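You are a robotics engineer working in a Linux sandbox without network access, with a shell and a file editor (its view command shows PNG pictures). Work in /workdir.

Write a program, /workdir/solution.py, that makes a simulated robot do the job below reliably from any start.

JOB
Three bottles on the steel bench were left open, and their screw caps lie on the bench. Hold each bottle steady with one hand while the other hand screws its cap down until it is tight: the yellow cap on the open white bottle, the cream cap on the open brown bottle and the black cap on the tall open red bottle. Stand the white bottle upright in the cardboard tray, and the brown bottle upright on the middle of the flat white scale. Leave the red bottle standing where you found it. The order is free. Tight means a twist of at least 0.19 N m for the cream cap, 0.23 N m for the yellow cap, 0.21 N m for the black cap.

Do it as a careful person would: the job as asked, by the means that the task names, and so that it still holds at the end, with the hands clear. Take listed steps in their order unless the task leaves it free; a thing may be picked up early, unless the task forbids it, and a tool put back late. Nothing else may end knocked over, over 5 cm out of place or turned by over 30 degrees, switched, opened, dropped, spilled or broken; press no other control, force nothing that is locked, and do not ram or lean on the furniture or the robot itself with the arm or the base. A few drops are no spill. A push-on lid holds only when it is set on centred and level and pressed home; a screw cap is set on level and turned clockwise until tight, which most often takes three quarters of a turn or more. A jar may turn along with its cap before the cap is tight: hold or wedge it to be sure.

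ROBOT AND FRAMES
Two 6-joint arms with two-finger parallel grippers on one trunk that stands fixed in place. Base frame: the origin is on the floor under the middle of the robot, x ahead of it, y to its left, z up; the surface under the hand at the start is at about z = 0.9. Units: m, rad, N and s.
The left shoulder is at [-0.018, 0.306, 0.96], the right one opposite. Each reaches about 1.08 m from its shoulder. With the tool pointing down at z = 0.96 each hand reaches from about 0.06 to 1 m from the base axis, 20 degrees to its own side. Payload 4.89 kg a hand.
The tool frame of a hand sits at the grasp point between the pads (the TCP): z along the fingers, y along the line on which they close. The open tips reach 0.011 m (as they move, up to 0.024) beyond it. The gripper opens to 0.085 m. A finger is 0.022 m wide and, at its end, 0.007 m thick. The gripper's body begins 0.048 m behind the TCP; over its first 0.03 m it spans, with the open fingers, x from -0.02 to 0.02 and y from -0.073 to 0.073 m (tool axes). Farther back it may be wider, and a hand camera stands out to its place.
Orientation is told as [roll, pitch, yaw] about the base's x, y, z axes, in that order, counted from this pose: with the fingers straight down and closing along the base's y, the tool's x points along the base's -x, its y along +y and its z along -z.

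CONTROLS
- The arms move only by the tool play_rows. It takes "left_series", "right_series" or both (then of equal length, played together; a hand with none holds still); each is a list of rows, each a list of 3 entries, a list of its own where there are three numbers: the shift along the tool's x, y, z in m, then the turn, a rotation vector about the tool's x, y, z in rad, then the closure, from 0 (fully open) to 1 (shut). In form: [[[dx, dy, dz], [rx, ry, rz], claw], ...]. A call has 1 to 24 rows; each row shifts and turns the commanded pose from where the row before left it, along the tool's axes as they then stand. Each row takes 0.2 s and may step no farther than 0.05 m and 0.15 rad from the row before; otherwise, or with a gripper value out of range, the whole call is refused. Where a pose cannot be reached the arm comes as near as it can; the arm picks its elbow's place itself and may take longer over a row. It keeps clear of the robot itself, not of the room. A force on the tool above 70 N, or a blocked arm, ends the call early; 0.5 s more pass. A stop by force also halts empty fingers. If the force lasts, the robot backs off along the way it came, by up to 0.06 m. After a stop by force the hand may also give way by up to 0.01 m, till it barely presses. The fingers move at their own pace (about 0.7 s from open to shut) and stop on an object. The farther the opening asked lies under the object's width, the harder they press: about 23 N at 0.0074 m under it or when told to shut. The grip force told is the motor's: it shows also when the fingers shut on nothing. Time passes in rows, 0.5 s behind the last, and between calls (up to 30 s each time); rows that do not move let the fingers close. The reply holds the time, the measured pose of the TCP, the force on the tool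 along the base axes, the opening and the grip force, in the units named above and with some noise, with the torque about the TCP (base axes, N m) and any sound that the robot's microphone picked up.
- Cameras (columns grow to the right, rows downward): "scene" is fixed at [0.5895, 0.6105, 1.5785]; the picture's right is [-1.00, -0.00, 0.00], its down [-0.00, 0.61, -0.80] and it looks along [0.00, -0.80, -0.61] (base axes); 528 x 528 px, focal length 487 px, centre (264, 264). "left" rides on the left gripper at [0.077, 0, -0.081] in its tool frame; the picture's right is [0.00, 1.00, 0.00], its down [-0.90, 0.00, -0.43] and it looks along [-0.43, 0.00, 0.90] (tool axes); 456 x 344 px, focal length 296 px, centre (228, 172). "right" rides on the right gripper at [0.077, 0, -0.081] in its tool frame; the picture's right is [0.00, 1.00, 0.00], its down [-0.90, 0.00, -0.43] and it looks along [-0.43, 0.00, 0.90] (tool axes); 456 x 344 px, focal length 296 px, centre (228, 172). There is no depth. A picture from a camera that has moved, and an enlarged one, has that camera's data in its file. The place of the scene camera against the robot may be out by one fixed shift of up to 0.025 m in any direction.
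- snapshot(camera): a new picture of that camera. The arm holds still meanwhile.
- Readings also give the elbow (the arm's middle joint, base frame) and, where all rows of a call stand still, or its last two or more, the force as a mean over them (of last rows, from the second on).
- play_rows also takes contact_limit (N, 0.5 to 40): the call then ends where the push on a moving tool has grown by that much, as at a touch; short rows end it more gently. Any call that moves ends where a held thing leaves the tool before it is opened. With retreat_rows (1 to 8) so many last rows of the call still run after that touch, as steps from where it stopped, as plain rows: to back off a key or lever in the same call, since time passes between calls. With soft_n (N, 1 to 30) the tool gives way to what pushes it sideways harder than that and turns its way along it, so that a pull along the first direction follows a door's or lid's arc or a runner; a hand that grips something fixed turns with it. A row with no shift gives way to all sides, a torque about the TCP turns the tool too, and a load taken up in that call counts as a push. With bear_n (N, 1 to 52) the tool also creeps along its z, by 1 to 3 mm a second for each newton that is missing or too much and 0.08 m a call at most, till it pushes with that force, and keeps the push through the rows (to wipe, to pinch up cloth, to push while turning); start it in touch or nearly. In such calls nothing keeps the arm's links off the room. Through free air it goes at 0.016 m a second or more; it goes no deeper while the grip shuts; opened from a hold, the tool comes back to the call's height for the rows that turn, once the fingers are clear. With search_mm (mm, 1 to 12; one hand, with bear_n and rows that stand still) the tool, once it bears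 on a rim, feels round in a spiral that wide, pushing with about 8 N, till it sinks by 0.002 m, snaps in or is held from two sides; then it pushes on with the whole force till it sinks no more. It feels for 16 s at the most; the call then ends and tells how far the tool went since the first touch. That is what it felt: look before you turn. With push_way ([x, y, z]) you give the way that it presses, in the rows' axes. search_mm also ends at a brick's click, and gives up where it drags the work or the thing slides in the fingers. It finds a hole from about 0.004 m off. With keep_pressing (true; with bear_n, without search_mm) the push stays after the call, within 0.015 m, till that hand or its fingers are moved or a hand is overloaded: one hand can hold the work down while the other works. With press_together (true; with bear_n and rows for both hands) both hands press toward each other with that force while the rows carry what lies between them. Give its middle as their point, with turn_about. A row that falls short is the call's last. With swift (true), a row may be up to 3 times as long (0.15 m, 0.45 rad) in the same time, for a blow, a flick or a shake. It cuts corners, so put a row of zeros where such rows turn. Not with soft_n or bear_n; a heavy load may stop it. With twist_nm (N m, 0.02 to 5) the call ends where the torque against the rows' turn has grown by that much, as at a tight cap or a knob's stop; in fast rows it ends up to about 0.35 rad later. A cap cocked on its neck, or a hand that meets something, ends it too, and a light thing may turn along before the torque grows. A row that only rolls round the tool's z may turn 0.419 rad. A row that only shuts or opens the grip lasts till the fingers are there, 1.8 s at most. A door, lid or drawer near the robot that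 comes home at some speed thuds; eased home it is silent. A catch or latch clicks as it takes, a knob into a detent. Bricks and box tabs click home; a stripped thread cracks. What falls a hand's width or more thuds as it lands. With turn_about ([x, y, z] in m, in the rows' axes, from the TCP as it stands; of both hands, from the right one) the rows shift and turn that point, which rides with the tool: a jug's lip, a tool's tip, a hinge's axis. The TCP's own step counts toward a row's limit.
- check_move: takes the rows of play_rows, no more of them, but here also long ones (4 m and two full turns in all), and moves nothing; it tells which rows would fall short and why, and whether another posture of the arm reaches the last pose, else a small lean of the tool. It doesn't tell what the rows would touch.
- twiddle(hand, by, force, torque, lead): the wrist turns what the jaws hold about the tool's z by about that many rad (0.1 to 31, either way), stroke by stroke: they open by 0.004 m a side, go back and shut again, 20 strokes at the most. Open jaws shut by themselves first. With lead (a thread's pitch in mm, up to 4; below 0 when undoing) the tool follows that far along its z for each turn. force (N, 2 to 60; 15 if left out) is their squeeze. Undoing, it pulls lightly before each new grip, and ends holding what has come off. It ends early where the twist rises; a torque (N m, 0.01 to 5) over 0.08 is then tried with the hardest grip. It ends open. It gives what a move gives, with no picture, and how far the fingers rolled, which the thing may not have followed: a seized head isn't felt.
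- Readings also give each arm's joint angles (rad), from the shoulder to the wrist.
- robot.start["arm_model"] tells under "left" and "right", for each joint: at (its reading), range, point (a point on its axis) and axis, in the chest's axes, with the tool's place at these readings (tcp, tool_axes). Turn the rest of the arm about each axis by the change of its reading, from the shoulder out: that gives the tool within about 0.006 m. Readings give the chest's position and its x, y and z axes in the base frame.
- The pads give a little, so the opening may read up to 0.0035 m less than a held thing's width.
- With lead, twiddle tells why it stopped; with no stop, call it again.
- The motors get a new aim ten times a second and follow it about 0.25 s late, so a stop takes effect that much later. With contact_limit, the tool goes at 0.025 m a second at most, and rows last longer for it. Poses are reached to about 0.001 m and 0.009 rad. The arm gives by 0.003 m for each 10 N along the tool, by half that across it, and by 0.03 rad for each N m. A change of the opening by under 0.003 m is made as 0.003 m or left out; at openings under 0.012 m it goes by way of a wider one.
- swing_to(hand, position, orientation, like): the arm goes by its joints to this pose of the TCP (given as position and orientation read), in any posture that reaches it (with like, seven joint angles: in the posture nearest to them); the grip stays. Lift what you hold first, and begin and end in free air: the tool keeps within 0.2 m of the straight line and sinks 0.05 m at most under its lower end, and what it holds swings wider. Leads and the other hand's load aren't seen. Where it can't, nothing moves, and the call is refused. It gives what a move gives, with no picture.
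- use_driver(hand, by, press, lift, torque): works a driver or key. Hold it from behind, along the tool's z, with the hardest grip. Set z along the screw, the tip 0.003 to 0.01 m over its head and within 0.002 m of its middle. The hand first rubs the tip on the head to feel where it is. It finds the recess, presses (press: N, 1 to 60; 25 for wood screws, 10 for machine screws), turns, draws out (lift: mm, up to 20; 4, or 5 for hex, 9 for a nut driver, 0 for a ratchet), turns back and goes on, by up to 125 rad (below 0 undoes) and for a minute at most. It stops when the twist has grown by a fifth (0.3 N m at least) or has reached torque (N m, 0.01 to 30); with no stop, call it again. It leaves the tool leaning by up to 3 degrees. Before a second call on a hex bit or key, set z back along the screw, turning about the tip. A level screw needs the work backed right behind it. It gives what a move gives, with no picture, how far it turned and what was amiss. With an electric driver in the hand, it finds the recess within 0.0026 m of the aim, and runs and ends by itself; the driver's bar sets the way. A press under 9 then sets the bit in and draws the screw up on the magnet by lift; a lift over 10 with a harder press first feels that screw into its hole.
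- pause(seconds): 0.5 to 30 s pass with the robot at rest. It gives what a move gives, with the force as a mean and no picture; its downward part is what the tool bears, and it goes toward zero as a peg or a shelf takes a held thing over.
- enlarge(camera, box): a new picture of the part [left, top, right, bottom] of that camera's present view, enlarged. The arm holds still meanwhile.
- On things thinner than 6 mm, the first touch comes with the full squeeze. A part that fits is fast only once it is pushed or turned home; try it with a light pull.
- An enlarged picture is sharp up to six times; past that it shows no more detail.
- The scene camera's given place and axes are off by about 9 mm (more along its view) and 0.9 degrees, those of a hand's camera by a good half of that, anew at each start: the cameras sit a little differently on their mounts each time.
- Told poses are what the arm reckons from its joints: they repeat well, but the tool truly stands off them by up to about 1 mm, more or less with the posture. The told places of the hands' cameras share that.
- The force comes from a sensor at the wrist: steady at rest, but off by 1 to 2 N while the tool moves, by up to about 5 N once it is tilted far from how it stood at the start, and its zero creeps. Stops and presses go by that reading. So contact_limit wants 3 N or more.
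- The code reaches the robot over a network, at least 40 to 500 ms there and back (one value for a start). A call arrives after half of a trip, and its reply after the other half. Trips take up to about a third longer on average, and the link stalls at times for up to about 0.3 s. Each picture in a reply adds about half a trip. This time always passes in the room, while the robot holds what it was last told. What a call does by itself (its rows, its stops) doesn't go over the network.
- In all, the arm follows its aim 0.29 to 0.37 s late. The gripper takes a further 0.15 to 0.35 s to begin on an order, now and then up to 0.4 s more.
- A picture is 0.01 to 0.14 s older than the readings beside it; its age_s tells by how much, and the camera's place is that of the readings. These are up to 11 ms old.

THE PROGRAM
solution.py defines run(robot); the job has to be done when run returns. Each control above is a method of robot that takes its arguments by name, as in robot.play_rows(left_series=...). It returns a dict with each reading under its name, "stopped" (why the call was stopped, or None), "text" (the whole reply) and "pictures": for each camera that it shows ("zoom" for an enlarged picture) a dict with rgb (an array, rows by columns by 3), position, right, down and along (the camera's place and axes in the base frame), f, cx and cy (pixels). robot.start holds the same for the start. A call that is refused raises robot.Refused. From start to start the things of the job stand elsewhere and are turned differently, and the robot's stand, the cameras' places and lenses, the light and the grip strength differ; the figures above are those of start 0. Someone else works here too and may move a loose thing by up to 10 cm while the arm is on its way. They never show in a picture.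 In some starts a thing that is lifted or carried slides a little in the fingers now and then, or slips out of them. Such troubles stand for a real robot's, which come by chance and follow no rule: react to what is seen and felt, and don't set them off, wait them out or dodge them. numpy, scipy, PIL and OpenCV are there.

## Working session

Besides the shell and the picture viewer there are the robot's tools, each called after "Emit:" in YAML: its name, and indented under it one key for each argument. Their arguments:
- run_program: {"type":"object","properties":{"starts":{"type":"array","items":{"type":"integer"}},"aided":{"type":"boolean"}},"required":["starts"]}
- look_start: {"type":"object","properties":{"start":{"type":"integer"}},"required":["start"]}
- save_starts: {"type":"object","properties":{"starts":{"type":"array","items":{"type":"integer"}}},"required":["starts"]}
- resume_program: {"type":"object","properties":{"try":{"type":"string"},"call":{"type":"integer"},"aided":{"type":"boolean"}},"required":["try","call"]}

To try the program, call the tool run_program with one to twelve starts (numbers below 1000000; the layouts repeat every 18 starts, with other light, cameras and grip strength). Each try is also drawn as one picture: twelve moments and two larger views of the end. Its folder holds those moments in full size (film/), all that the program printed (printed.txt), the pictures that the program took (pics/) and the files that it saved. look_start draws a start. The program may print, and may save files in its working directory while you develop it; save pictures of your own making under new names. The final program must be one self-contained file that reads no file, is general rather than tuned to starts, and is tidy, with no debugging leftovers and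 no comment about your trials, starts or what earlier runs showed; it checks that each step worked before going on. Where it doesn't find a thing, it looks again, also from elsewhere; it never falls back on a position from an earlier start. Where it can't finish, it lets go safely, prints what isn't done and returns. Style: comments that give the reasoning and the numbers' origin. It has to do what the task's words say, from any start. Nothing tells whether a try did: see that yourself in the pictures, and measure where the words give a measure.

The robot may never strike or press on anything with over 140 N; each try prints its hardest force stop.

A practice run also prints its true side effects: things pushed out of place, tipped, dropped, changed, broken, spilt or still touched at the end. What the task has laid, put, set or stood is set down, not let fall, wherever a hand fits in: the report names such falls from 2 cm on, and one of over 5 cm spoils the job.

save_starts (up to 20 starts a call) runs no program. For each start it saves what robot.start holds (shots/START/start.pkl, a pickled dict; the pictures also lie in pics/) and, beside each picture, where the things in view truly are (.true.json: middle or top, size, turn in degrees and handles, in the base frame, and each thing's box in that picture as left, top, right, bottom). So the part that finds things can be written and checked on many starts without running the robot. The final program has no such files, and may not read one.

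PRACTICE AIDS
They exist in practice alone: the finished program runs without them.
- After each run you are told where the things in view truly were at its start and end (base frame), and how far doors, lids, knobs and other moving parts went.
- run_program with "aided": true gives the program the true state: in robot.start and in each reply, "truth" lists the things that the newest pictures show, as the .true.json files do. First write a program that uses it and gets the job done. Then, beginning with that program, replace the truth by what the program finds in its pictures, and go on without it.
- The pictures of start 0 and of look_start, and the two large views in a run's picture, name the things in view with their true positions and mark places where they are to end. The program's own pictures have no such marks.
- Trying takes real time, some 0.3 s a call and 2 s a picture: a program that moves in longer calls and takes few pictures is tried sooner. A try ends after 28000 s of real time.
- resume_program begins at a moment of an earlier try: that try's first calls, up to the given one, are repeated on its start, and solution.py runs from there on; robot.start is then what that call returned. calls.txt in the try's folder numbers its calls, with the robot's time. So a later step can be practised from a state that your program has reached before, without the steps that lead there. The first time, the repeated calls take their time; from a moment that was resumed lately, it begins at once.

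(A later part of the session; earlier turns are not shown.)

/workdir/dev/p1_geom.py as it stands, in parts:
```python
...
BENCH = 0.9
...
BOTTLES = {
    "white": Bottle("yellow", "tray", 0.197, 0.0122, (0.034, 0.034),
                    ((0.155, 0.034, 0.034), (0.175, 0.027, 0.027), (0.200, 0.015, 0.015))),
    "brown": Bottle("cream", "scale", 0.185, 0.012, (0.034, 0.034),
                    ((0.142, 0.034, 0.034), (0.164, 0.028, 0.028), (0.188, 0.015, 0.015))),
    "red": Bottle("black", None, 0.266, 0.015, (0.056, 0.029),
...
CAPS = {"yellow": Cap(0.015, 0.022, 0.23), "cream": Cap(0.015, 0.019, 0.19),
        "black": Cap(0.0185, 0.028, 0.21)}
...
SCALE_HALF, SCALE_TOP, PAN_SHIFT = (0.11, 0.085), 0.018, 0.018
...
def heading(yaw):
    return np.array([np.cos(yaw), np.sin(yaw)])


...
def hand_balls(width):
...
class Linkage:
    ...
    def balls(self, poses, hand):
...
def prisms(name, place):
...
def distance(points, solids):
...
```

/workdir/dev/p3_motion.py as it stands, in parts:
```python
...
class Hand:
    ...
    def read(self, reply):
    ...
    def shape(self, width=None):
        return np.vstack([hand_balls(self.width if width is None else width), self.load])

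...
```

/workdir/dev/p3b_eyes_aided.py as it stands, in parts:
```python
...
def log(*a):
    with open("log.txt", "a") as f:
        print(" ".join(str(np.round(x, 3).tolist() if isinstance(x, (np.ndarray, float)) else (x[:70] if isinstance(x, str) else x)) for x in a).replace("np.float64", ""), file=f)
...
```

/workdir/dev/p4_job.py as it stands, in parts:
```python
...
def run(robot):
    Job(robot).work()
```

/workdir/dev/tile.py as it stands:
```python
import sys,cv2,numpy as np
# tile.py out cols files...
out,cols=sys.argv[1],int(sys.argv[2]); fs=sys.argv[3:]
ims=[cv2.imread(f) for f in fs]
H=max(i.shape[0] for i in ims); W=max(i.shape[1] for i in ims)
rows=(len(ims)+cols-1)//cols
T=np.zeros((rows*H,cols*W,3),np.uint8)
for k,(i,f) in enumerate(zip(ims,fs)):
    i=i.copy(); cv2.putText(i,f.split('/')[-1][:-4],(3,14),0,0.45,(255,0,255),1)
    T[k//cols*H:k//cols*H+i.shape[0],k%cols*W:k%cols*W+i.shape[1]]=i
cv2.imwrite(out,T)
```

View /workdir/runs/011_start8/film.png

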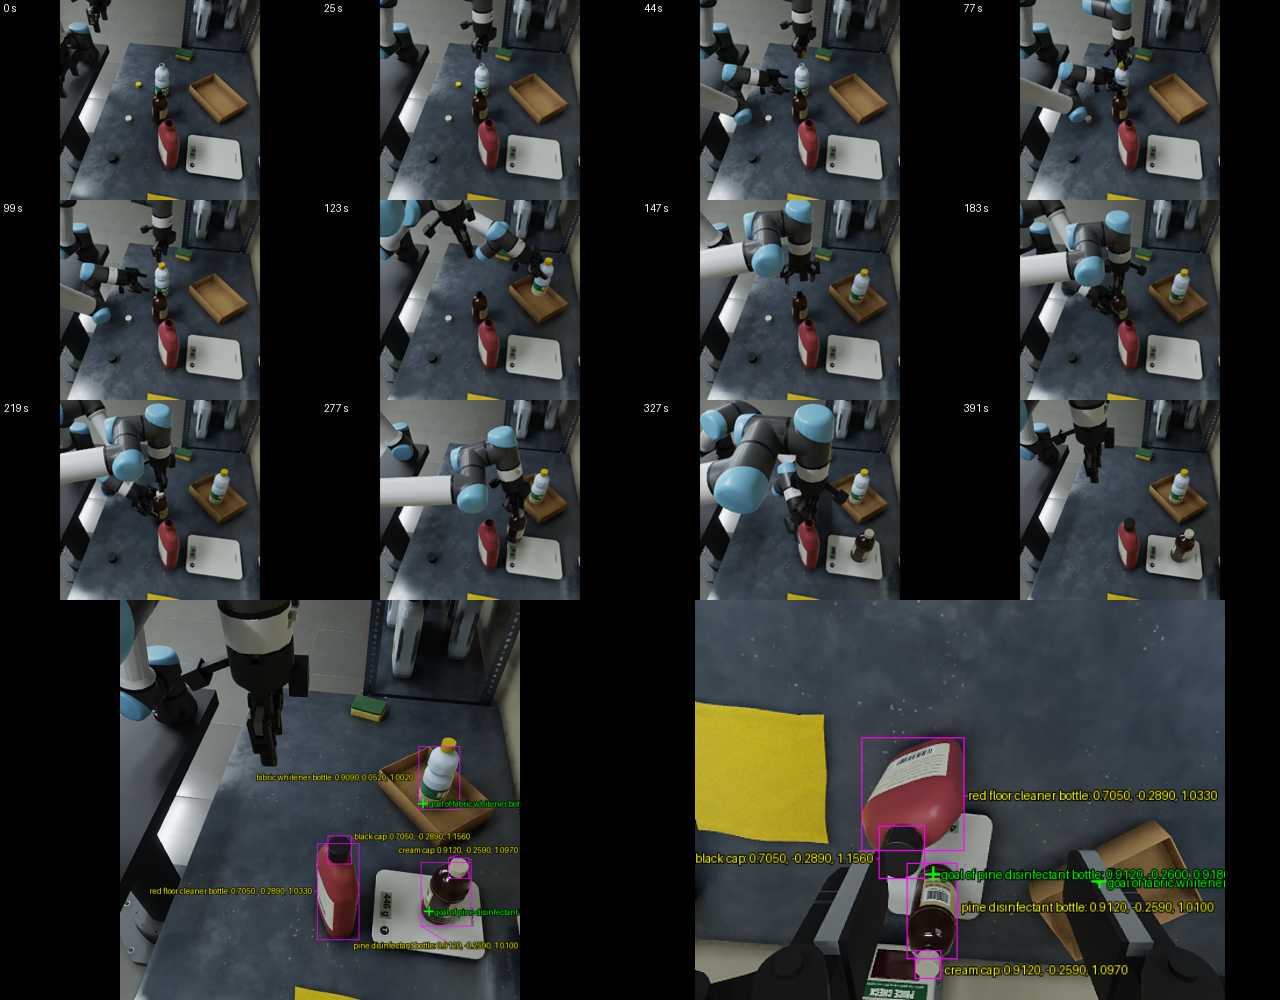

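```bash
cd /workdir && python3 - <<'EOF'
import pickle,subprocess
L=pickle.load(open('runs/011_start12/views.pkl','rb'))
print([(v['n'],v['tag'],v['cam']) for v in L])
sel=[v['n'] for v in L if v['tag'].startswith(('pin','calib','watch'))]
sel=[sel[i] for i in (0,3,4,6,7,8,9,12,13,15,16,17,18,19,21) if i<len(sel)]
subprocess.run(['python3','dev/tile.py','dev/t.png','4']+[f'runs/011_start12/v{n:03d}.png' for n in sel])
EOF
```

```text
[(1, 'start', 'left'), (2, 'start', 'right'), (3, 'survey', 'left'), (4, 'survey', 'right'), (5, 'calib white', 'left'), (6, 'calib white', 'left'), (7, 'calib white', 'left'), (8, 'pin yellow', 'left'), (9, 'pin white', 'left'), (10, 'pin white', 'left'), (11, 'pin white', 'left'), (12, 'pin white', 'left'), (13, 'carry white', 'left'), (14, 'carry white', 'left'), (15, 'carry white', 'left'), (16, 'watch tray', 'right'), (17, 'calib brown', 'right'), (18, 'calib brown', 'right'), (19, 'calib brown', 'right'), (20, 'pin cream', 'right'), (21, 'pin brown', 'right'), (22, 'pin brown', 'right'), (23, 'pin brown', 'right'), (24, 'pin brown', 'right'), (25, 'carry brown', 'right'), (26, 'carry brown', 'right'), (27, 'carry brown', 'right'), (28, 'watch scale', 'left'), (29, 'pin black', 'right'), (30, 'pin red', 'right'), (31, 'pin red', 'right'), (32, 'pin red', 'right'), (33, 'survey', 'left'), (34, 'survey', 'right')]
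```

View /workdir/dev/t.png

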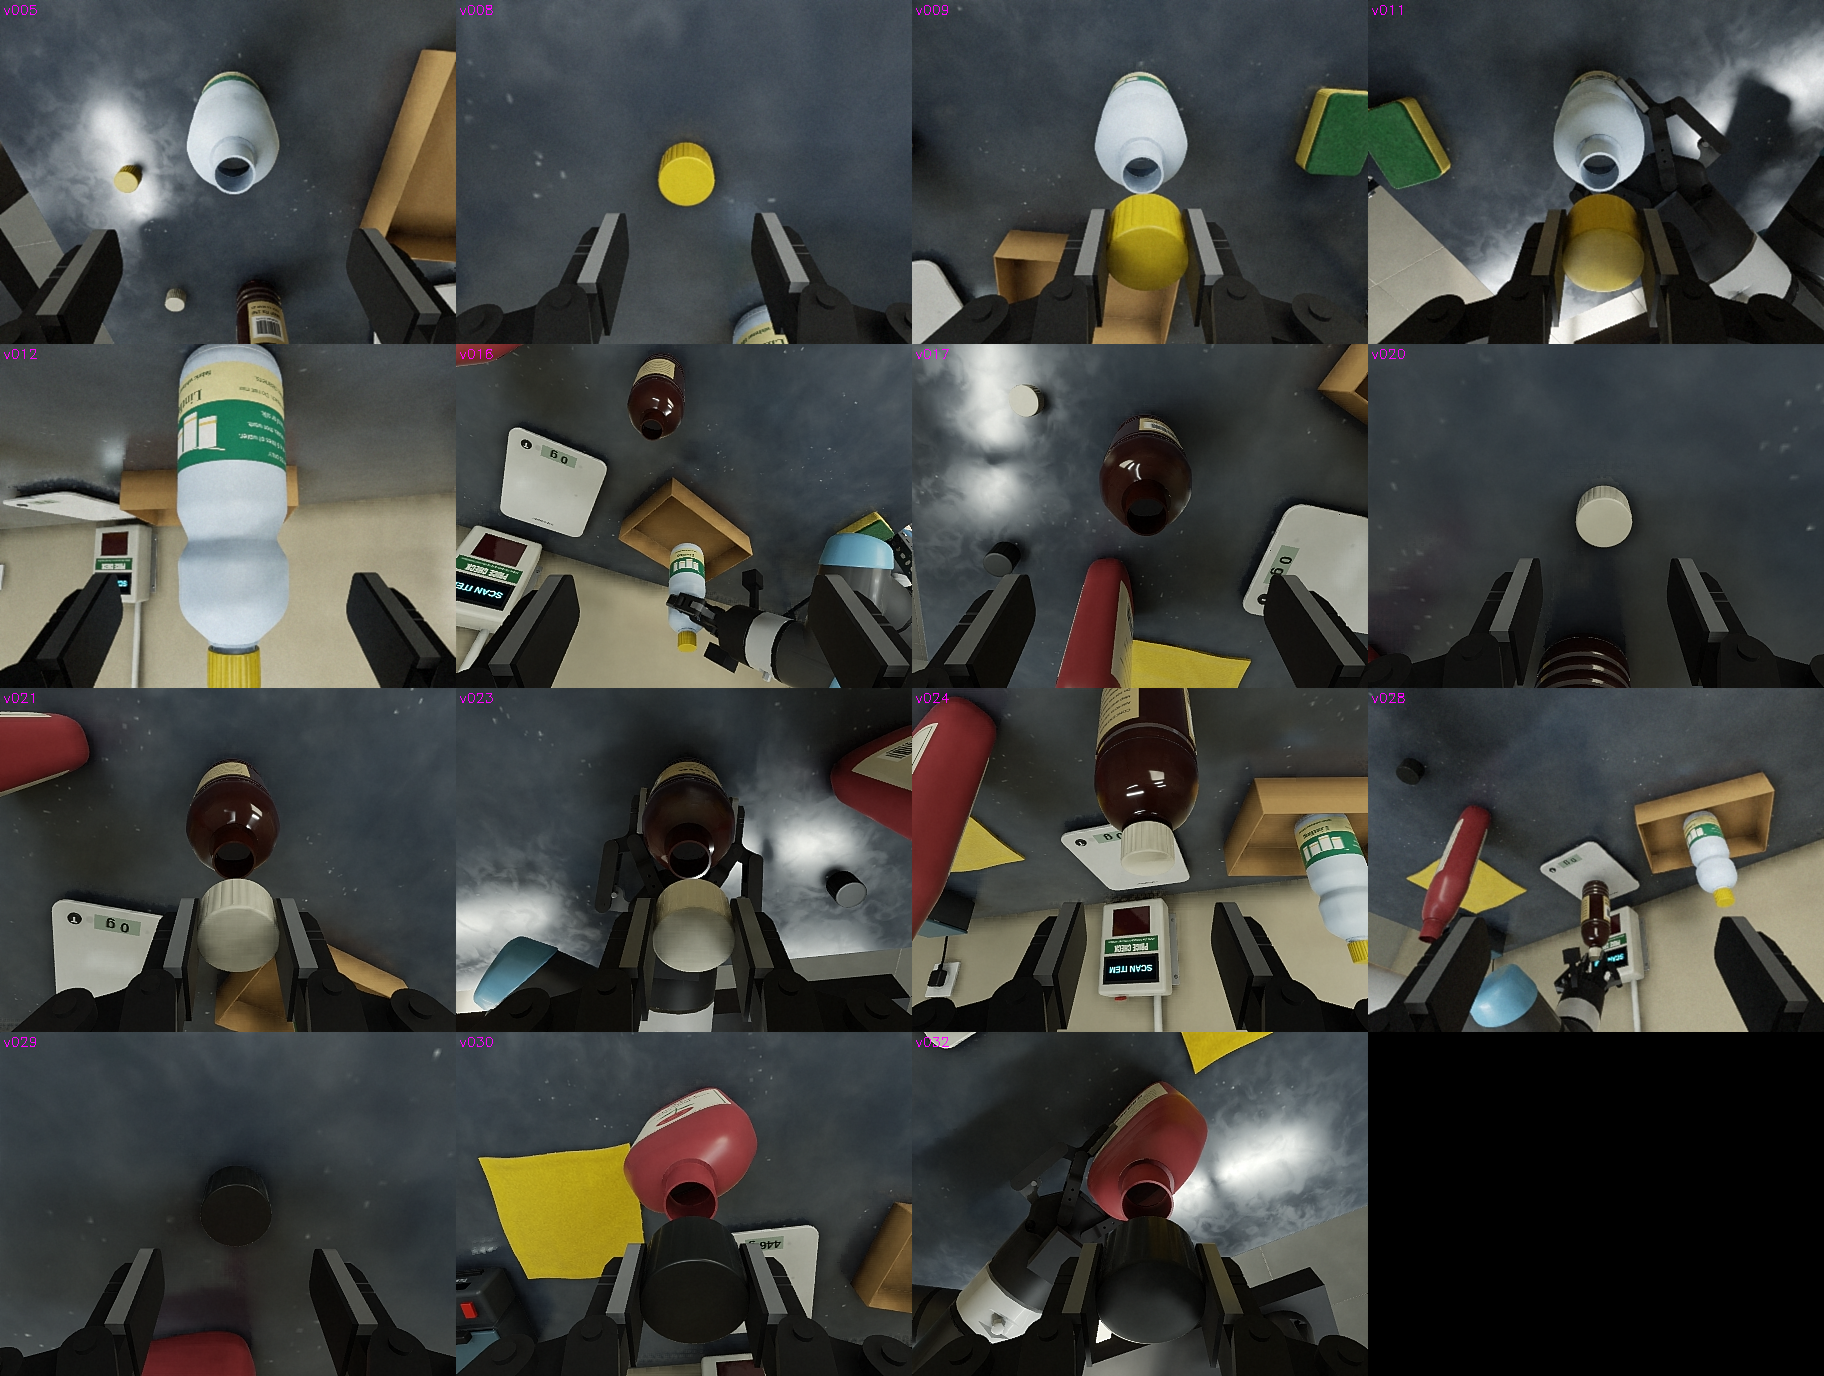

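```bash
cd /workdir && cat > dev/data.py <<'EOF'
import glob,pickle,os,cv2,numpy as np
def runs(pat='runs/0*'):
    return [d for d in sorted(glob.glob('/workdir/'+pat)) if os.path.exists(d+'/views.pkl')]
def views(d):
    L=pickle.load(open(d+'/views.pkl','rb'))
    for v in L:
        v['file']=f"{d}/v{v['n']:03d}.png"; v['run']=os.path.basename(d)
    return L
def pic(v):
    return dict(v['pic'],rgb=np.ascontiguousarray(cv2.imread(v['file'])[:,:,::-1]))
def project(p,X):
    d=np.asarray(X,float)-p['position']
    return np.stack([p['cx']+p['f']*(d@p['right'])/(d@p['along']),p['cy']+p['f']*(d@p['down'])/(d@p['along'])],-1)
EOF
cat > /tmp/col.py <<'EOF'
import sys; sys.path.insert(0,'/workdir/dev')
from data import *
import matplotlib; matplotlib.use('Agg'); import matplotlib.pyplot as plt
H={'white':0.14,'brown':0.14,'red':0.2,'yellow':0.018,'cream':0.016,'black':0.024,'tray':0.02,'scale':0.018}
COL={'white':'c','brown':'saddlebrown','red':'r','yellow':'gold','cream':'m','black':'k','tray':'orange','scale':'g','bench':'b'}
D={k:[] for k in COL}
for d in runs('runs/01*'):
    for v in views(d)[:8]:
        if not v['tag'].startswith(('start','survey','calib','pin')): continue
        p=pic(v); im=cv2.medianBlur(p['rgb'],5).astype(float)
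        g=np.stack(np.meshgrid(np.arange(0.45,1.0,0.02),np.arange(-0.4,0.4,0.02),[0.9]),-1).reshape(-1,3)
        uv=project(p,g); ok=(uv>0).all(1)&(uv<(455,230)).all(1)
        bench=np.median(im[uv[ok,1].astype(int),uv[ok,0].astype(int)],0)
        D['bench'].append([*bench,*bench])
        for n,h in H.items():
            if n not in v['truth']: continue
            u,w=project(p,[*v['truth'][n][:2],0.9+h])
            if 5<u<450 and 5<w<225: D[n].append([*im[int(w),int(u)],*bench])
fig,ax=plt.subplots(2,2,figsize=(15,12))
for n,a in D.items():
    a=np.log(np.array(a)+8); 
    for r,c in enumerate((a[:,:3],a[:,:3]-a[:,3:])):
        ax[r,0].plot(c[:,0]-c[:,1],c[:,1]-c[:,2],'.',color=COL[n],label=n); ax[r,1].plot(c[:,0]-c[:,2],c.mean(1),'.',color=COL[n])
ax[0,0].legend()
for a in ax.flat: a.grid()
plt.tight_layout(); plt.savefig('/workdir/dev/t.png',dpi=80)
EOF
python3 /tmp/col.py
```

```text
Traceback (most recent call last):
  File "/tmp/col.py", line 3, in <module>
    import matplotlib; matplotlib.use('Agg'); import matplotlib.pyplot as plt
    ^^^^^^^^^^^^^^^^^
ModuleNotFoundError: No module named 'matplotlib'
```

```bash
cd /workdir && cat >> dev/data.py <<'EOF'
def scatter(series,xr,yr,size=(620,480),title=''):
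    im=np.full((size[1],size[0],3),255,np.uint8)
    tx=lambda x:int((x-xr[0])/(xr[1]-xr[0])*size[0]); ty=lambda y:int((yr[1]-y)/(yr[1]-yr[0])*size[1])
    for k,(r,t) in enumerate(((xr,tx),(yr,ty))):
        st=10**np.floor(np.log10((r[1]-r[0])/2.5)); st*=(2 if (r[1]-r[0])/st>14 else 1)
        for a in np.arange(np.ceil(r[0]/st)*st,r[1],st):
            if k==0: cv2.line(im,(t(a),0),(t(a),size[1]),(225,225,225)); cv2.putText(im,f'{a:.3g}' if abs(a)>1e-9 else '0',(t(a),size[1]-3),0,0.35,(0,0,0))
            else: cv2.line(im,(0,t(a)),(size[0],t(a)),(225,225,225)); cv2.putText(im,f'{a:.3g}' if abs(a)>1e-9 else '0',(0,t(a)),0,0.35,(0,0,0))
    for x,y,c in series:
        for a,b in zip(x,y): cv2.circle(im,(tx(a),ty(b)),2,c,-1)
    cv2.putText(im,title,(60,14),0,0.5,(0,0,0))
    return im
EOF
python3 - <<'EOF'
s=open('/tmp/col.py').read()
s=s.replace("import matplotlib; matplotlib.use('Agg'); import matplotlib.pyplot as plt\n","")
s=s.replace("COL={'white':'c','brown':'saddlebrown','red':'r','yellow':'gold','cream':'m','black':'k','tray':'orange','scale':'g','bench':'b'}","COL={'white':(220,220,0),'brown':(20,70,140),'red':(0,0,255),'yellow':(0,220,230),'cream':(255,0,255),'black':(0,0,0),'tray':(0,140,255),'scale':(0,160,0),'bench':(255,0,0)}")
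s=s[:s.index("fig,ax=")]+'''
rows=[]
for r in (0,1):
    A=[];Bq=[]
    for n,a in D.items():
        a=np.log(np.array(a)+8); c=a[:,:3]-r*a[:,3:]
        A.append((c[:,0]-c[:,1],c[:,1]-c[:,2],COL[n])); Bq.append((c[:,0]-c[:,2],c.mean(1),COL[n]))
    rows.append(np.hstack([scatter(A,(-0.4,1.4),(-0.4,1.8),title='r-g, g-b'),scatter(Bq,(-0.6,1.9),(2.3,5.7) if r==0 else (-1.8,1.6),title='r-b, L')]))
cv2.imwrite('/workdir/dev/t.png',np.vstack(rows))
'''
open('/tmp/col.py','w').write(s)
EOF
python3 /tmp/col.py
```

```text
(no output)
```

View /workdir/dev/t.png

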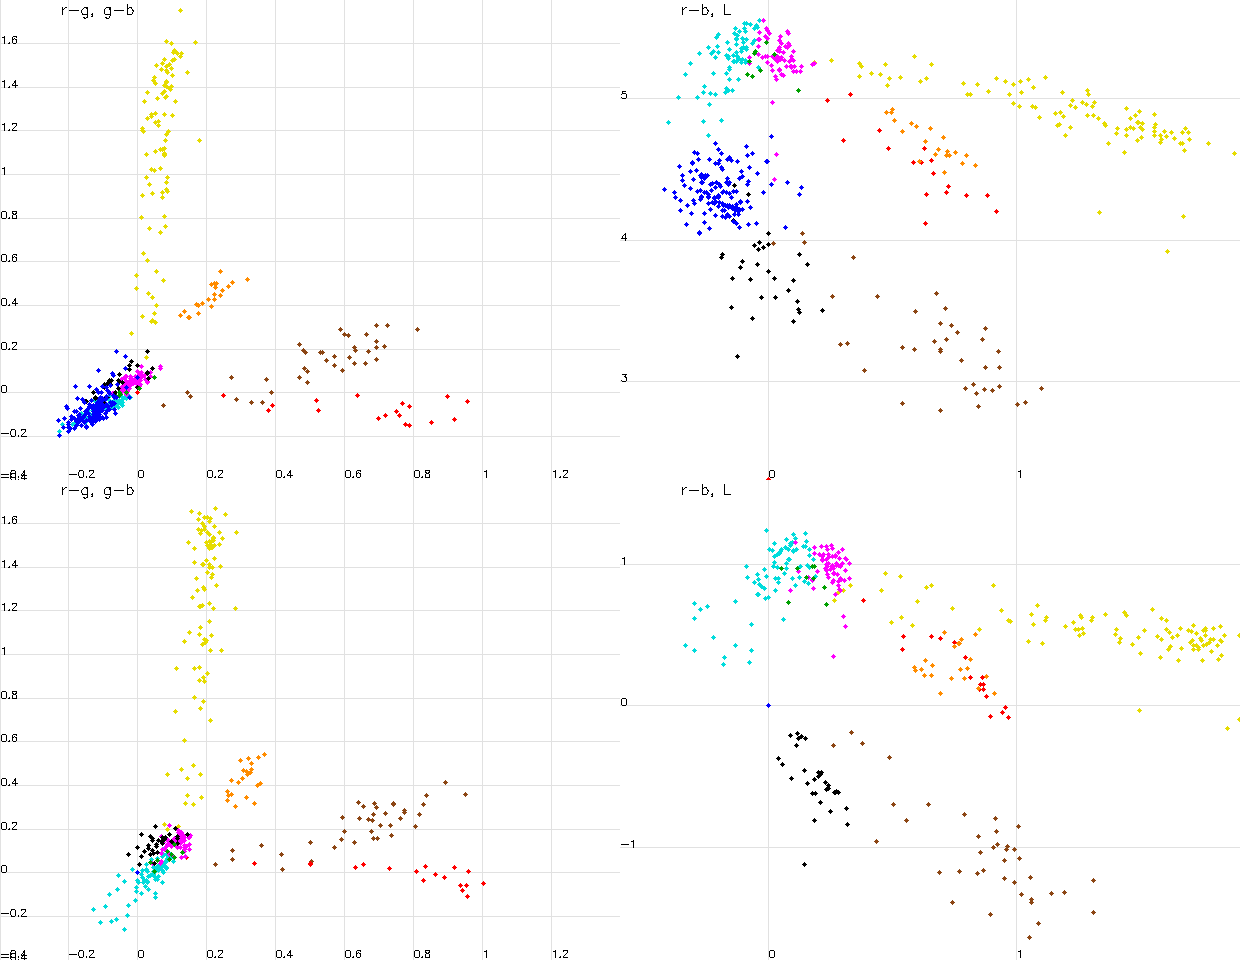

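```bash
cd /workdir && cat > dev/p2_vision.py <<'EOF'


# rings: (height, half length, half width, corner radius) in mm; a list per convex part
SHAPES = {
    "white": [[(0, 30), (8, 34), (98, 34), (115, 27)], [(115, 27), (128, 32.5), (153, 32.5), (165, 24), (175, 12)],
              [(175, 12.2), (197, 12.2)]],
    "brown": [[(0, 31), (5, 33.5), (128, 33.5), (145, 30), (158, 21), (165, 14)], [(165, 12), (185, 12)]],
    "red": [[(0, 52, 25, 20), (8, 56, 29, 22), (185, 56, 29, 22), (220, 43, 25, 22), (237, 17)],
            [(237, 15), (266, 15)]],
    "yellow": [[(0, 15), (22, 15)]],
    "cream": [[(0, 15), (19, 15)]],
    "black": [[(0, 18.5), (28, 18.5)]],
    "tray": [[(0, 82.5, 120, 1), (55, 82.5, 120, 1)]],
    "scale": [[(4, 110, 85, 15), (18, 110, 85, 15)]],
}
# colour, then discs (height, radius) in mm that are all of that colour
PATCHES = {
    "white": ("pale", (110, 27), (145, 31), (170, 16)),
    "brown": ("brown", (115, 32), (145, 29), (175, 12)),
    "red": ("red", (170, 32), (215, 26), (250, 15)),
    "yellow": ("yellow", (18, 15)),
    "cream": ("pale", (16, 15)),
    "black": ("black", (20, 18)),
    "tray": ("card", (30, 100)),
    "scale": ("pale", (18, 90)),
}
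TURNED = ("red", "tray", "scale")
CELL = 0.004

Sighting = namedtuple("Sighting", "place match seen points normals")


def ring(height, a, b=None, corner=None):
    b, corner = (a, a) if b is None else (b, corner)
    angles = (np.arange(48) + 0.5) * np.pi / 24
    x = np.sign(np.cos(angles)) * (a - corner) + corner * np.cos(angles)
    y = np.sign(np.sin(angles)) * (b - corner) + corner * np.sin(angles)
    return np.column_stack([x, y, np.full(48, height)]) / 1000


def convex_parts(name, capped):
    parts = [np.vstack([ring(*sizes) for sizes in part]) for part in SHAPES[name]]
    if capped:
        cap = BOTTLES[name].cap
        parts.append(convex_parts(cap, False)[0] + [0, 0, BOTTLES[name].height + 0.004 - CAPS[cap].height])
    if name == "scale":
        parts[0] -= [PAN_SHIFT, 0, 0]
    return parts


def placed(points, place):
    cos, sin = heading(place[2])
    return points @ np.array([[cos, sin, 0], [-sin, cos, 0], [0, 0, 1]]) + [*place[:2], BENCH + place[3]]


def ramp(value, zero, one):
    return np.clip((value - zero) / (one - zero), 0, 1)


class View:
    def __init__(self, picture, mount, balls):
        self.told = np.array(picture["position"]), np.array([picture[key] for key in ("right", "down", "along")])
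        self.focal, self.centre = picture["f"], np.array([picture["cx"], picture["cy"]]) - 0.5
        self.size = np.array(picture["rgb"].shape[1::-1])
        self.aim(mount)
        self.balls = balls[np.linalg.norm(balls[:, :3] - self.eye, axis=1) > balls[:, 3] + 0.025]
        rgb = cv2.GaussianBlur(picture["rgb"].astype(np.float32), (0, 0), 0.8)
        self.edges = self.edge_map(rgb)
        self.colours = self.colour_maps(rgb)

    def aim(self, mount):
        position, axes = self.told
        self.eye = position + mount[:3] @ axes
        self.axes = Rotation.from_rotvec(mount[3:]).as_matrix() @ axes

    @staticmethod
    def edge_map(rgb):
        root = np.sqrt(rgb + 8)
        grey = root.mean(2, keepdims=True)
        layers = np.dstack([grey, 1.5 * cv2.GaussianBlur(root - grey, (0, 0), 0.7)])
        gx, gy = (cv2.Sobel(layers, cv2.CV_32F, dx, 1 - dx) for dx in (1, 0))
        xx, yy, xy = (gx * gx).sum(2), (gy * gy).sum(2), (gx * gy).sum(2)
        strongest = cv2.dilate(xx + yy, np.ones((5, 5))) + 3 * np.median(xx + yy)
        return np.dstack([xx - yy, 2 * xy]) / strongest[..., None]

    @staticmethod
    def colour_maps(rgb):
        r, g, b = np.log(rgb + 8).transpose(2, 0, 1)
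        red, yellow, light = r - g, g - b, (r + g + b) / 3
        around = np.log(cv2.medianBlur(np.exp(light).clip(0, 255).astype(np.uint8), 151).astype(np.float32))
        return {"yellow": ramp(yellow, 0.12, 0.3) * ramp(red / np.maximum(yellow, 0.1), 0.35, 0.22),
                "card": ramp(yellow, 0.12, 0.28) * ramp(np.abs(red / np.maximum(yellow, 0.1) - 0.55), 0.4, 0.27),
                "red": ramp(red - 2 * yellow, 0.12, 0.35) * ramp(red, 0.1, 0.25) * ramp(light, 3.3, 3.8),
                "brown": ramp(red - 0.7 * yellow, 0.03, 0.2) * ramp(light, 4.2, 3.8),
                "pale": ramp(np.maximum(red, yellow), 0.3, 0.2) * ramp(light, 4.5, 4.95),
                "black": ramp(light - around, 0.05, -0.35) * ramp(red, 0.25, 0.12)}

    def project(self, points):
        local = (points - self.eye) @ self.axes.T
        return self.centre + self.focal * local[..., :2] / np.maximum(local[..., 2:], 0.01)

    def read(self, image, points):
        return cv2.remap(image, self.project(points).astype(np.float32), None, cv2.INTER_LINEAR)

    def shows(self, points, solids):
        pixels = self.project(points)
        rays, centres = points - self.eye, self.balls[:, :3] - self.eye
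        along = np.clip(rays @ centres.T / (rays ** 2).sum(1, keepdims=True), 0, 1)
        clear = np.linalg.norm(along[..., None] * rays[:, None] - centres, axis=2) > self.balls[:, 3]
        steps = points - np.linspace(0.02, 0.8, 24)[:, None, None] * rays
        return (((pixels > 2) & (pixels < self.size - 3)).all(1) & clear.all(1)
                & (distance(steps, solids) > -0.002).all(0))

    def outline(self, parts, place):
        parts = [placed(part, place) for part in parts]
        hulls = [ConvexHull(self.project(part)) for part in parts]
        spacing = max(hull.area for hull in hulls) / 120
        points, normals = [], []
        for part, hull in zip(parts, hulls):
            corners = np.append(hull.vertices, hull.vertices[0])
            sides = np.diff(hull.points[corners], axis=0)
            run = np.append(0, np.cumsum(np.linalg.norm(sides, axis=1)))
            marks = np.arange(spacing / 2, run[-1], spacing)
            spots = np.column_stack([np.interp(marks, run, part[corners, k]) for k in range(3)])
            pixels = self.project(spots)
            outer = np.ones(len(marks), bool)
            for other in hulls:
                if other is not hull:
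                    outer &= (pixels @ other.equations[:, :2].T + other.equations[:, 2]).max(1) > 1
            points.append(spots[outer])
            normals.append(np.arctan2(-sides[:, 0], sides[:, 1])[np.searchsorted(run, marks) - 1][outer])
        return np.vstack(points), np.concatenate(normals)

    def match(self, points, normals):
        edges = self.read(self.edges, points)
        return edges[..., 0] @ np.cos(2 * normals) + edges[..., 1] @ np.sin(2 * normals)

    def candidates(self, name, centre, reach):
        colour, *discs = PATCHES[name]
        ticks = np.arange(-reach - 0.15, reach + 0.15, CELL)
        grid = np.stack(np.meshgrid(centre[0] + ticks, centre[1] + ticks, [BENCH + centre[3]]), -1)[:, :, 0]
        score = 0
        for height, radius in np.array(discs) / 1000:
            plan = self.read(self.colours[colour], grid + [0, 0, height])
            span = int(1.6 * radius / CELL) + 2
            out = np.hypot(*np.mgrid[-span:span + 1, -span:span + 1]) * CELL / radius
            inner, outer = out < 0.9, (out > 1.25) & (out < span * CELL / radius)
            score += cv2.filter2D(plan, -1, inner / inner.sum() - 0.7 * outer / outer.sum()) / len(discs)
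        peaks = ((score == ndimage.maximum_filter(score, 9)) & (score > 0.12)
                 & (np.linalg.norm(grid[..., :2] - centre[:2], axis=2) <= reach))
        return grid[peaks][np.argsort(-score[peaks])]

    def fit(self, name, parts, place, solids, reach, yaws):
        pixel = np.linalg.norm(placed(parts[-1], place).mean(0) - self.eye) / self.focal
        for half, step, turns in ((max(reach, 6 * pixel), 1.5 * pixel, yaws - place[2]),
                                  (2 * pixel, 0.5 * pixel, np.radians(np.arange(-3, 4))),
                                  (0.5 * pixel, 0.125 * pixel, np.radians((-0.5, 0, 0.5)))):
            ticks = np.arange(-round(half / step), round(half / step) + 1) * step
            shifts = np.stack(np.meshgrid(ticks, ticks, [0.0]), -1).reshape(-1, 3)
            best = None
            for turn in turns if name in TURNED else [0.0]:
                trial = place + [0, 0, turn, 0]
                points, normals = self.outline(parts, trial)
                seen = self.shows(points, solids)
                if seen.mean() < 0.25:
                    continue
                points, normals = points[seen], normals[seen]
                match = self.match(points + shifts[:, None], normals) / (seen.sum() + 0.1 * len(seen))
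                shift = shifts[match.argmax()]
                if best is None or match.max() > best.match:
                    best = Sighting(trial + [*shift, 0], match.max(), seen.mean(), points + shift, normals)
            if best is None:
                return None
            place = best.place
        return best
EOF
cat > dev/vis.py <<'EOF'
import sys; sys.path.insert(0,'/workdir/dev')
from data import *
exec(open('/workdir/dev/p1_geom.py').read()+open('/workdir/dev/p2_vision.py').read())
_st=pickle.load(open('/workdir/shots/0/start.pkl','rb'))
LINK={h:Linkage(_st['arm_model'][h],np.array(_st['chest position'])) for h in('left','right')}
def balls_of(v):
    out=[]
    for h,s in v['hands'].items():
        c,r,_=LINK[h].balls(s['pose'],np.vstack([hand_balls(s['width']),s['load'] if s['holds'] in CAPS else np.zeros((0,4))]))
        out.append(np.column_stack([c[0],r]))
    return np.vstack(out)
def annotate(L):
    """which things stand still and are known in each view, and which bottles carry their caps"""
    capped=set(); last=None
    for v in L:
        tag=v['tag'].split(); held=[s['holds'] for s in v['hands'].values()]
        for b,B in BOTTLES.items():
            if B.cap in v['truth'] and v['truth'][B.cap][3]>0.1 and B.cap not in held and np.linalg.norm(v['truth'][B.cap][:2]-v['truth'].get(b,np.zeros(4))[:2])<0.01: capped.add(b)
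        v['capped']=set(capped)
        v['things']={n:p.copy() for n,p in v['truth'].items() if not (n in CAPS and (n in held or p[3]>0.02 or n in [BOTTLES[b].cap for b in capped]))}
        for n,p in v['things'].items():
            if n in('tray','scale') or n in CAPS: p[3]=0
    return L
def view(v,mount=np.zeros(6)): return View(pic(v),mount,balls_of(v))
def solids_of(v,ignore): return [s for n,p in v['things'].items() if n!=ignore for s in prisms(n,p)]
def draw(im,V,points,col,k=1):
    for u in V.project(points): cv2.circle(im,tuple(np.round((u+0.5)*k-0.5).astype(int)),0 if k==1 else 1,col,-1)
EOF
cat > dev/refcal.py <<'EOF'
"""reference calibration of each run's cameras from the truth"""
from vis import *
import time
def pairs(L,cam):
    out=[]
    for v in L:
        if v['cam']!=cam or not v['tag'].startswith(('start','survey','calib','pin')): continue
        V=view(v)
        for n,p in v['things'].items():
            if n in [s['holds'] for s in v['hands'].values()] and not v['tag'].endswith(n): continue
            if ((p[:2]-V.eye[:2])@V.axes[2,:2]+(1.0-V.eye[2])*V.axes[2,2])<0.05: continue
            out.append((v,V,n,p))
    return out
def calibrate(L,cam,mount=None):
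    P=pairs(L,cam)
    first=mount is None; mount=np.zeros(6) if first else mount
    for it in range(2 if first else 1):
        obs=[]
        for v,V,n,p in P:
            V.aim(mount); parts=convex_parts(n,n in v['capped'])
            s=V.fit(n,parts,p.copy(),solids_of(v,n),0.016 if it==0 and first else 0.0,np.array([p[2]]))
            if s and s.match>0.4 and s.seen>0.6:
                pts=s.points-[*(s.place[:2]-p[:2]),0]
                obs.append((V,pts[::4],V.project(s.points[::4]),s.normals[::4]))
        def res(m):
            r=[m[:3]/0.005,m[3:]/0.01]
            for V,pts,uv,nr in obs:
                V.aim(m); d=V.project(pts)-uv; r.append((d[:,0]*np.cos(nr)+d[:,1]*np.sin(nr)))
            return np.concatenate(r)
        o=optimize.least_squares(res,mount,x_scale=[.005]*3+[.01]*3,loss='soft_l1'); mount=o.x
    return mount,len(obs),np.sqrt(np.mean(o.fun[6:]**2))
if __name__=='__main__':
    f='/workdir/dev/refcal.pkl'; C=pickle.load(open(f,'rb')) if os.path.exists(f) else {}
    for d in runs(sys.argv[1]):
        L=annotate(views(d))
        for cam in('left','right'):
            k=(os.path.basename(d),cam); t=time.time()
            m,n,rms=calibrate(L,cam,C.get(k)); C[k]=m
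            print(k,np.round(m[:3]*1e3,1),np.round(np.degrees(m[3:]),2),n,round(rms,2),round(time.time()-t,1),flush=True)
        pickle.dump(C,open(f,'wb'))
EOF
cd dev && python3 refcal.py 'runs/01[01]_*'
```

```text
('010_start0', 'left') [ 3.1 -3.1 -0.3] [-0.1  -0.22 -0.15] 25 0.69 6.3
('010_start0', 'right') [-1.  -2.7 -8.2] [ 0.26 -0.09  0.34] 30 0.84 10.0
('010_start1', 'left') [-2.2 -2.8  5. ] [0.27 0.09 0.06] 17 1.23 4.0
('010_start1', 'right') [ 2.8  1.1 -1.9] [-0.01 -0.03 -0.25] 8 0.43 1.7
('010_start2', 'left') [-0.4 -2.8  8.3] [-0.66 -0.47 -0.67] 25 0.8 6.7
('010_start2', 'right') [ 3.3  5.5 -4.2] [-0.06  0.39  0.1 ] 29 0.73 8.9
('010_start3', 'left') [-1.5  4.  -0.6] [-0.22 -0.38 -0.29] 31 0.79 8.9
('010_start3', 'right') [-0.5  5.3  2.5] [-0.53  0.29 -0.61] 23 1.02 8.5
('010_start4', 'left') [ 0.9  1.  -2.1] [ 0.22 -0.34  0.31] 28 0.52 9.1
('010_start4', 'right') [-4.4  5.4 13.3] [ 0.14 -0.1   0.27] 29 0.92 8.3
('010_start6', 'left') [ 0.8 -1.9 17.4] [0.33 0.06 0.32] 33 0.89 7.8
('010_start6', 'right') [ 0.3  1.5 -7.8] [ 0.07 -0.42  0.16] 18 0.56 6.5
('011_start10', 'left') [-3.4  2.9  0.5] [0.55 0.19 0.05] 35 0.66 9.9
('011_start10', 'right') [ 5.7 -0.7 -0.7] [ 0.18  0.07 -0.19] 18 0.58 7.0
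('011_start11', 'left') [ 6.4 -6.4  3.9] [-0.16 -0.01 -0.47] 27 0.55 7.1
('011_start11', 'right') [-5.2 -3.7 -1.6] [ 0.06 -0.24 -0.1 ] 32 0.9 8.7
('011_start12', 'left') [-2.3  0.8  7.2] [ 0.03 -0.05 -0.25] 19 0.4 5.0
('011_start12', 'right') [-2.8  1.5  7.9] [0.24 0.29 0.09] 28 0.63 8.4
('011_start13', 'left') [-1.3 -1.6  3.8] [ 0.12  0.06 -0.04] 28 0.78 6.4
('011_start13', 'right') [-5.6  3.3 -2.9] [-0.38  0.67  0.17] 24 1.26 7.3
('011_start14', 'left') [ 3.4 -3.3  5.7] [-0.08 -0.21  0.  ] 23 0.61 5.5
('011_start14', 'right') [10.3  4.4  6.6] [-0.43  0.4  -0.07] 16 0.89 3.9
('011_start15', 'left') [1.8 0.8 3.4] [-0.14  0.14  0.4 ] 13 0.37 3.4
('011_start15', 'right') [-1.8  0.   6.3] [0.06 0.16 0.01] 43 0.75 9.9
('011_start16', 'left') [-1.8 -1.  -1.2] [ 0.43 -0.25 -0.41] 32 0.5 6.6
('011_start16', 'right') [ 0.6  1.4 -6. ] [-0.41  0.11 -0.7 ] 25 0.95 8.1
('011_start17', 'left') [0.2 2.8 5. ] [-0.14  0.04 -0.04] 38 0.82 7.6
('011_start17', 'right') [-0.1  4.3  1.2] [-0.23 -0.41  0.35] 21 0.73 4.9
('011_start19', 'left') [-4.4 -3.7 -5.6] [-0.52  0.37  0.04] 21 0.7 3.7
('011_start19', 'right') [4.8 7.7 5.1] [-0.51  0.32  0.48] 23 0.9 5.8
('011_start7', 'left') [3.1 2.8 4.5] [-0.71 -0.4  -0.12] 33 1.01 4.8
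('011_start7', 'right') [2.2 2.6 9.1] [-0.2   0.14 -0.61] 29 0.96 6.6
('011_start8', 'left') [-5.1  0.6  3.1] [-0.12  0.37 -0.9 ] 26 0.35 6.6
('011_start8', 'right') [-3.4  4.9 12.9] [-0.71  0.44 -0.  ] 28 1.09 8.2
('011_start9', 'left') [-2.6  0.6 -2. ] [-0.35 -0.07 -0.1 ] 33 0.75 8.0
('011_start9', 'right') [-4.3  4.1  7.2] [-0.6   0.11  0.13] 19 0.83 6.2
```

```bash
cd /workdir/dev && cat > overlay.py <<'EOF'
from vis import *
C=pickle.load(open('/workdir/dev/refcal.pkl','rb'))
def crop(v,n,size=330):
    V=view(v,C[(v['run'],v['cam'])]); p=v['things'][n]
    pts,nr=V.outline(convex_parts(n,n in v['capped']),p); ok=V.shows(pts,solids_of(v,n))
    uv=V.project(pts); uv=uv[(uv>0).all(1)&(uv<V.size).all(1)]; c=(uv.min(0)+uv.max(0))/2; k=size/(np.ptp(uv,axis=0).max()+16)
    M=np.array([[k,0,size/2-k*c[0]],[0,k,size/2-k*c[1]]])
    im=cv2.warpAffine(cv2.imread(v['file']),M,(size,size),flags=cv2.INTER_CUBIC)
    im=(255*(im/255.)**0.7).astype(np.uint8)
    for u,o in zip(V.project(pts),ok): cv2.circle(im,tuple(np.round(M@[*u,1]).astype(int)),1,(0,255,0) if o else (0,0,255),-1)
    cv2.putText(im,f"{v['run'][3:]} {v['n']} {V.match(pts[ok][None],nr[ok])[0]/ok.sum():.2f}",(2,12),0,0.45,(255,0,255))
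    return im
def sheet(ims,cols,out='/workdir/dev/t.png'):
    ims=ims+[ims[0]*0]*(-len(ims)%cols)
    cv2.imwrite(out,np.vstack([np.hstack(ims[i:i+cols]) for i in range(0,len(ims),cols)]))
if __name__=='__main__':
    L=annotate(views('/workdir/runs/011_start12')); g=lambda n:L[n-1]
    sheet([crop(g(i),n) for i,n in [(5,'white'),(12,'white'),(3,'white'),(17,'brown'),(24,'brown'),(30,'red'),(32,'red'),(4,'red'),(28,'red'),(4,'scale'),(16,'scale'),(3,'tray'),(29,'black'),(8,'yellow'),(20,'cream')]],5)
EOF
python3 overlay.py
```

```text
(no output)
```

View /workdir/dev/t.png

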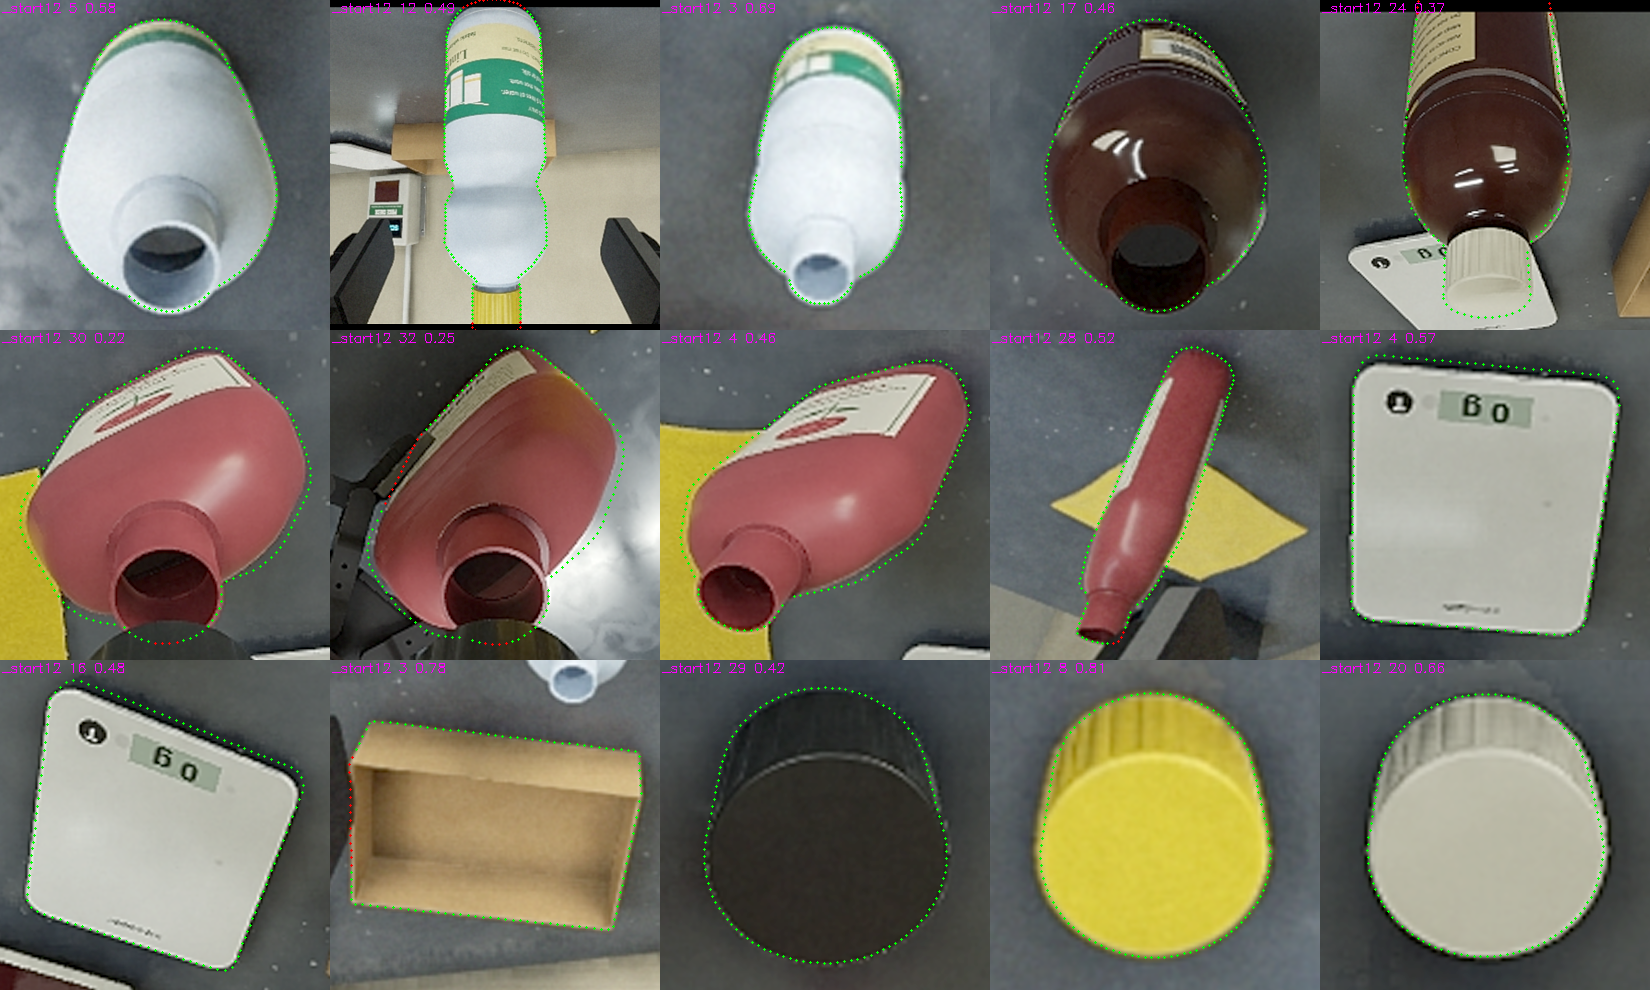

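```bash
cd /workdir/dev && python3 - <<'EOF'
s=open('p2_vision.py').read()
old=s[s.index("def ring("):s.index("def convex_parts")]
s=s.replace(old,'''def ring(height, a, b=None, power=2):
    circle = heading((np.arange(48) + 0.5) * np.pi / 24).T
    flat = np.sign(circle) * np.abs(circle) ** (2 / power) * (a, b or a)
    return np.column_stack([flat, np.full(48, height)]) / 1000


''')
old=s[s.index("SHAPES = {"):s.index("# colour, then discs")]
s=s.replace(old,'''SHAPES = {
    "white": [[(0, 29), (4, 32), (11, 34), (98, 34), (115, 27)], [(115, 27), (128, 32.5), (153, 32.5), (165, 24), (175, 14)],
              [(175, 12.2), (197, 12.2)]],
    "brown": [[(0, 29), (6, 33), (128, 33.5), (138, 32), (148, 28), (158, 21), (165, 14)], [(165, 12), (185, 12)]],
    "red": [[(0, 50, 24, 3), (10, 56, 29, 3), (180, 56, 29, 3), (200, 52, 28, 3), (220, 41, 25, 2.6), (235, 19, 17, 2)],
            [(237, 15), (266, 15)]],
    "yellow": [[(0, 15), (22, 15)]],
    "cream": [[(0, 15), (19, 15)]],
    "black": [[(0, 18.5), (28, 18.5)]],
    "tray": [[(0, 82.5, 120, 200), (55, 82.5, 120, 200)]],
    "scale": [[(11, 110, 85, 14), (18, 110, 85, 14)]],
}
''')
open('p2_vision.py','w').write(s)
EOF
cat > shapefit.py <<'EOF'
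from vis import *
import vis
C=pickle.load(open('/workdir/dev/refcal.pkl','rb'))
rng=np.random.default_rng(0)
def gather(name,count=70):
    out=[]
    for d in runs('runs/01[01]_*'):
        for v in annotate(views(d)):
            if name in v['things'] and v['tag'].startswith(('survey','calib','pin','watch')) and not any(s['holds']==name and len(s['load']) for s in v['hands'].values()):
                p=v['things'][name]; P=v['pic']; X=np.array([*p[:2],0.9+p[3]+(0.1 if name in BOTTLES else 0)]); u=project(P,X)
                if (X-P['position'])@P['along']>0.05 and 50<u[0]<400 and 40<u[1]<250: out.append((v,np.linalg.norm(X-P['position'])))
    w=np.array([1/o[1]**2 for o in out]); idx=rng.choice(len(out),min(count,len(out)),replace=False,p=w/w.sum())
    R=[]
    for i in idx:
        v=out[i][0]; V=view(v,C[(v['run'],v['cam'])]); V.colours=None; p=v['things'][name]
        s=V.fit(name,convex_parts(name,name in v['capped']),p.copy(),solids_of(v,name),0.0,np.array([p[2]]))
        if s is None or s.seen<0.6: continue
        # hide what is covered by zeroing the edge map near hidden points
        pts,_=V.outline(convex_parts(name,name in v['capped']),p); hid=~V.shows(pts,solids_of(v,name))
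        for u in V.project(pts[hid]): cv2.circle(V.edges,tuple(np.clip(u,-50,900).astype(int).tolist()),5,(0,0),-1)
        R.append((V,(s.place+p)/2 if np.linalg.norm(s.place[:2]-p[:2])<0.003 else p,name in v['capped']))
    return R
def score(name,R):
    parts={c:convex_parts(name,c) for c in {r[2] for r in R}}; t=0
    for V,p,c in R:
        pts,nr=V.outline(parts[c],p); t+=V.match(pts[None],nr)[0]/len(nr)
    return t/len(R)
for name in sys.argv[1:]:
    R=gather(name); S=SHAPES[name]=[[list(map(float,r)) for r in part] for part in SHAPES[name]]
    best=score(name,R); print(name,len(R),round(best,3),flush=True)
    for step in (2,1,1,0.5,0.5):
        for part in S:
            for r in part:
                for k in range(len(r)):
                    if k==0 and (r[0]==0 or (part is S[-1] and r is part[-1])): continue
                    for sg in (1,-1):
                        gain=False
                        while True:
                            old=r[k]; r[k]=old*(1+0.1*sg*step) if k==3 else old+sg*step*(1.5 if k==0 else 0.6)
                            sc=score(name,R)
                            if sc>best+2e-4: best=sc; gain=True
                            else: r[k]=old; break
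                        if gain: break
    print(name,round(best,3),[[tuple(round(x,1) for x in r) for r in part] for part in S],flush=True)
EOF
(python3 shapefit.py red yellow cream black scale > /tmp/s1.txt 2>&1 & python3 shapefit.py white brown tray > /tmp/s2.txt 2>&1; wait); cat /tmp/s1.txt /tmp/s2.txt
```

```text
red 61 0.512
red 0.606 [[(0.0, 55.4, 24.0, 3.0), (35.5, 56.3, 29.0, 3.4), (179.2, 56.0, 29.3, 3.0), (194.0, 51.4, 28.0, 3.0), (220.0, 41.0, 24.4, 2.6), (238.0, 19.0, 19.4, 1.6)], [(237.0, 15.6), (266.0, 14.4)]]
yellow 60 0.771
yellow 0.771 [[(0.0, 15.0), (22.0, 15.0)]]
cream 67 0.587
cream 0.587 [[(0.0, 15.0), (19.0, 15.0)]]
black 58 0.417
black 0.445 [[(0.0, 18.2), (28.0, 18.2)]]
scale 54 0.557
scale 0.604 [[(13.2, 110.9, 85.3, 11.2), (18.0, 108.8, 85.0, 12.6)]]
white 70 0.6
white 0.656 [[(0.0, 27.8), (4.0, 31.7), (12.5, 34.6), (100.2, 34.3), (115.8, 27.0)], [(115.0, 25.8), (129.5, 33.4), (153.0, 32.5), (165.0, 25.2), (175.0, 14.0)], [(175.0, 13.4), (197.0, 12.8)]]
brown 69 0.406
brown 0.426 [[(0.0, 27.8), (12.0, 34.2), (129.5, 33.5), (135.0, 32.0), (148.0, 28.0), (158.0, 21.0), (168.0, 12.8)], [(166.5, 12.0), (185.0, 12.0)]]
tray 36 0.573
tray 0.575 [[(0.0, 82.5, 119.7, 152.0), (55.0, 82.5, 120.0, 200.0)]]
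```

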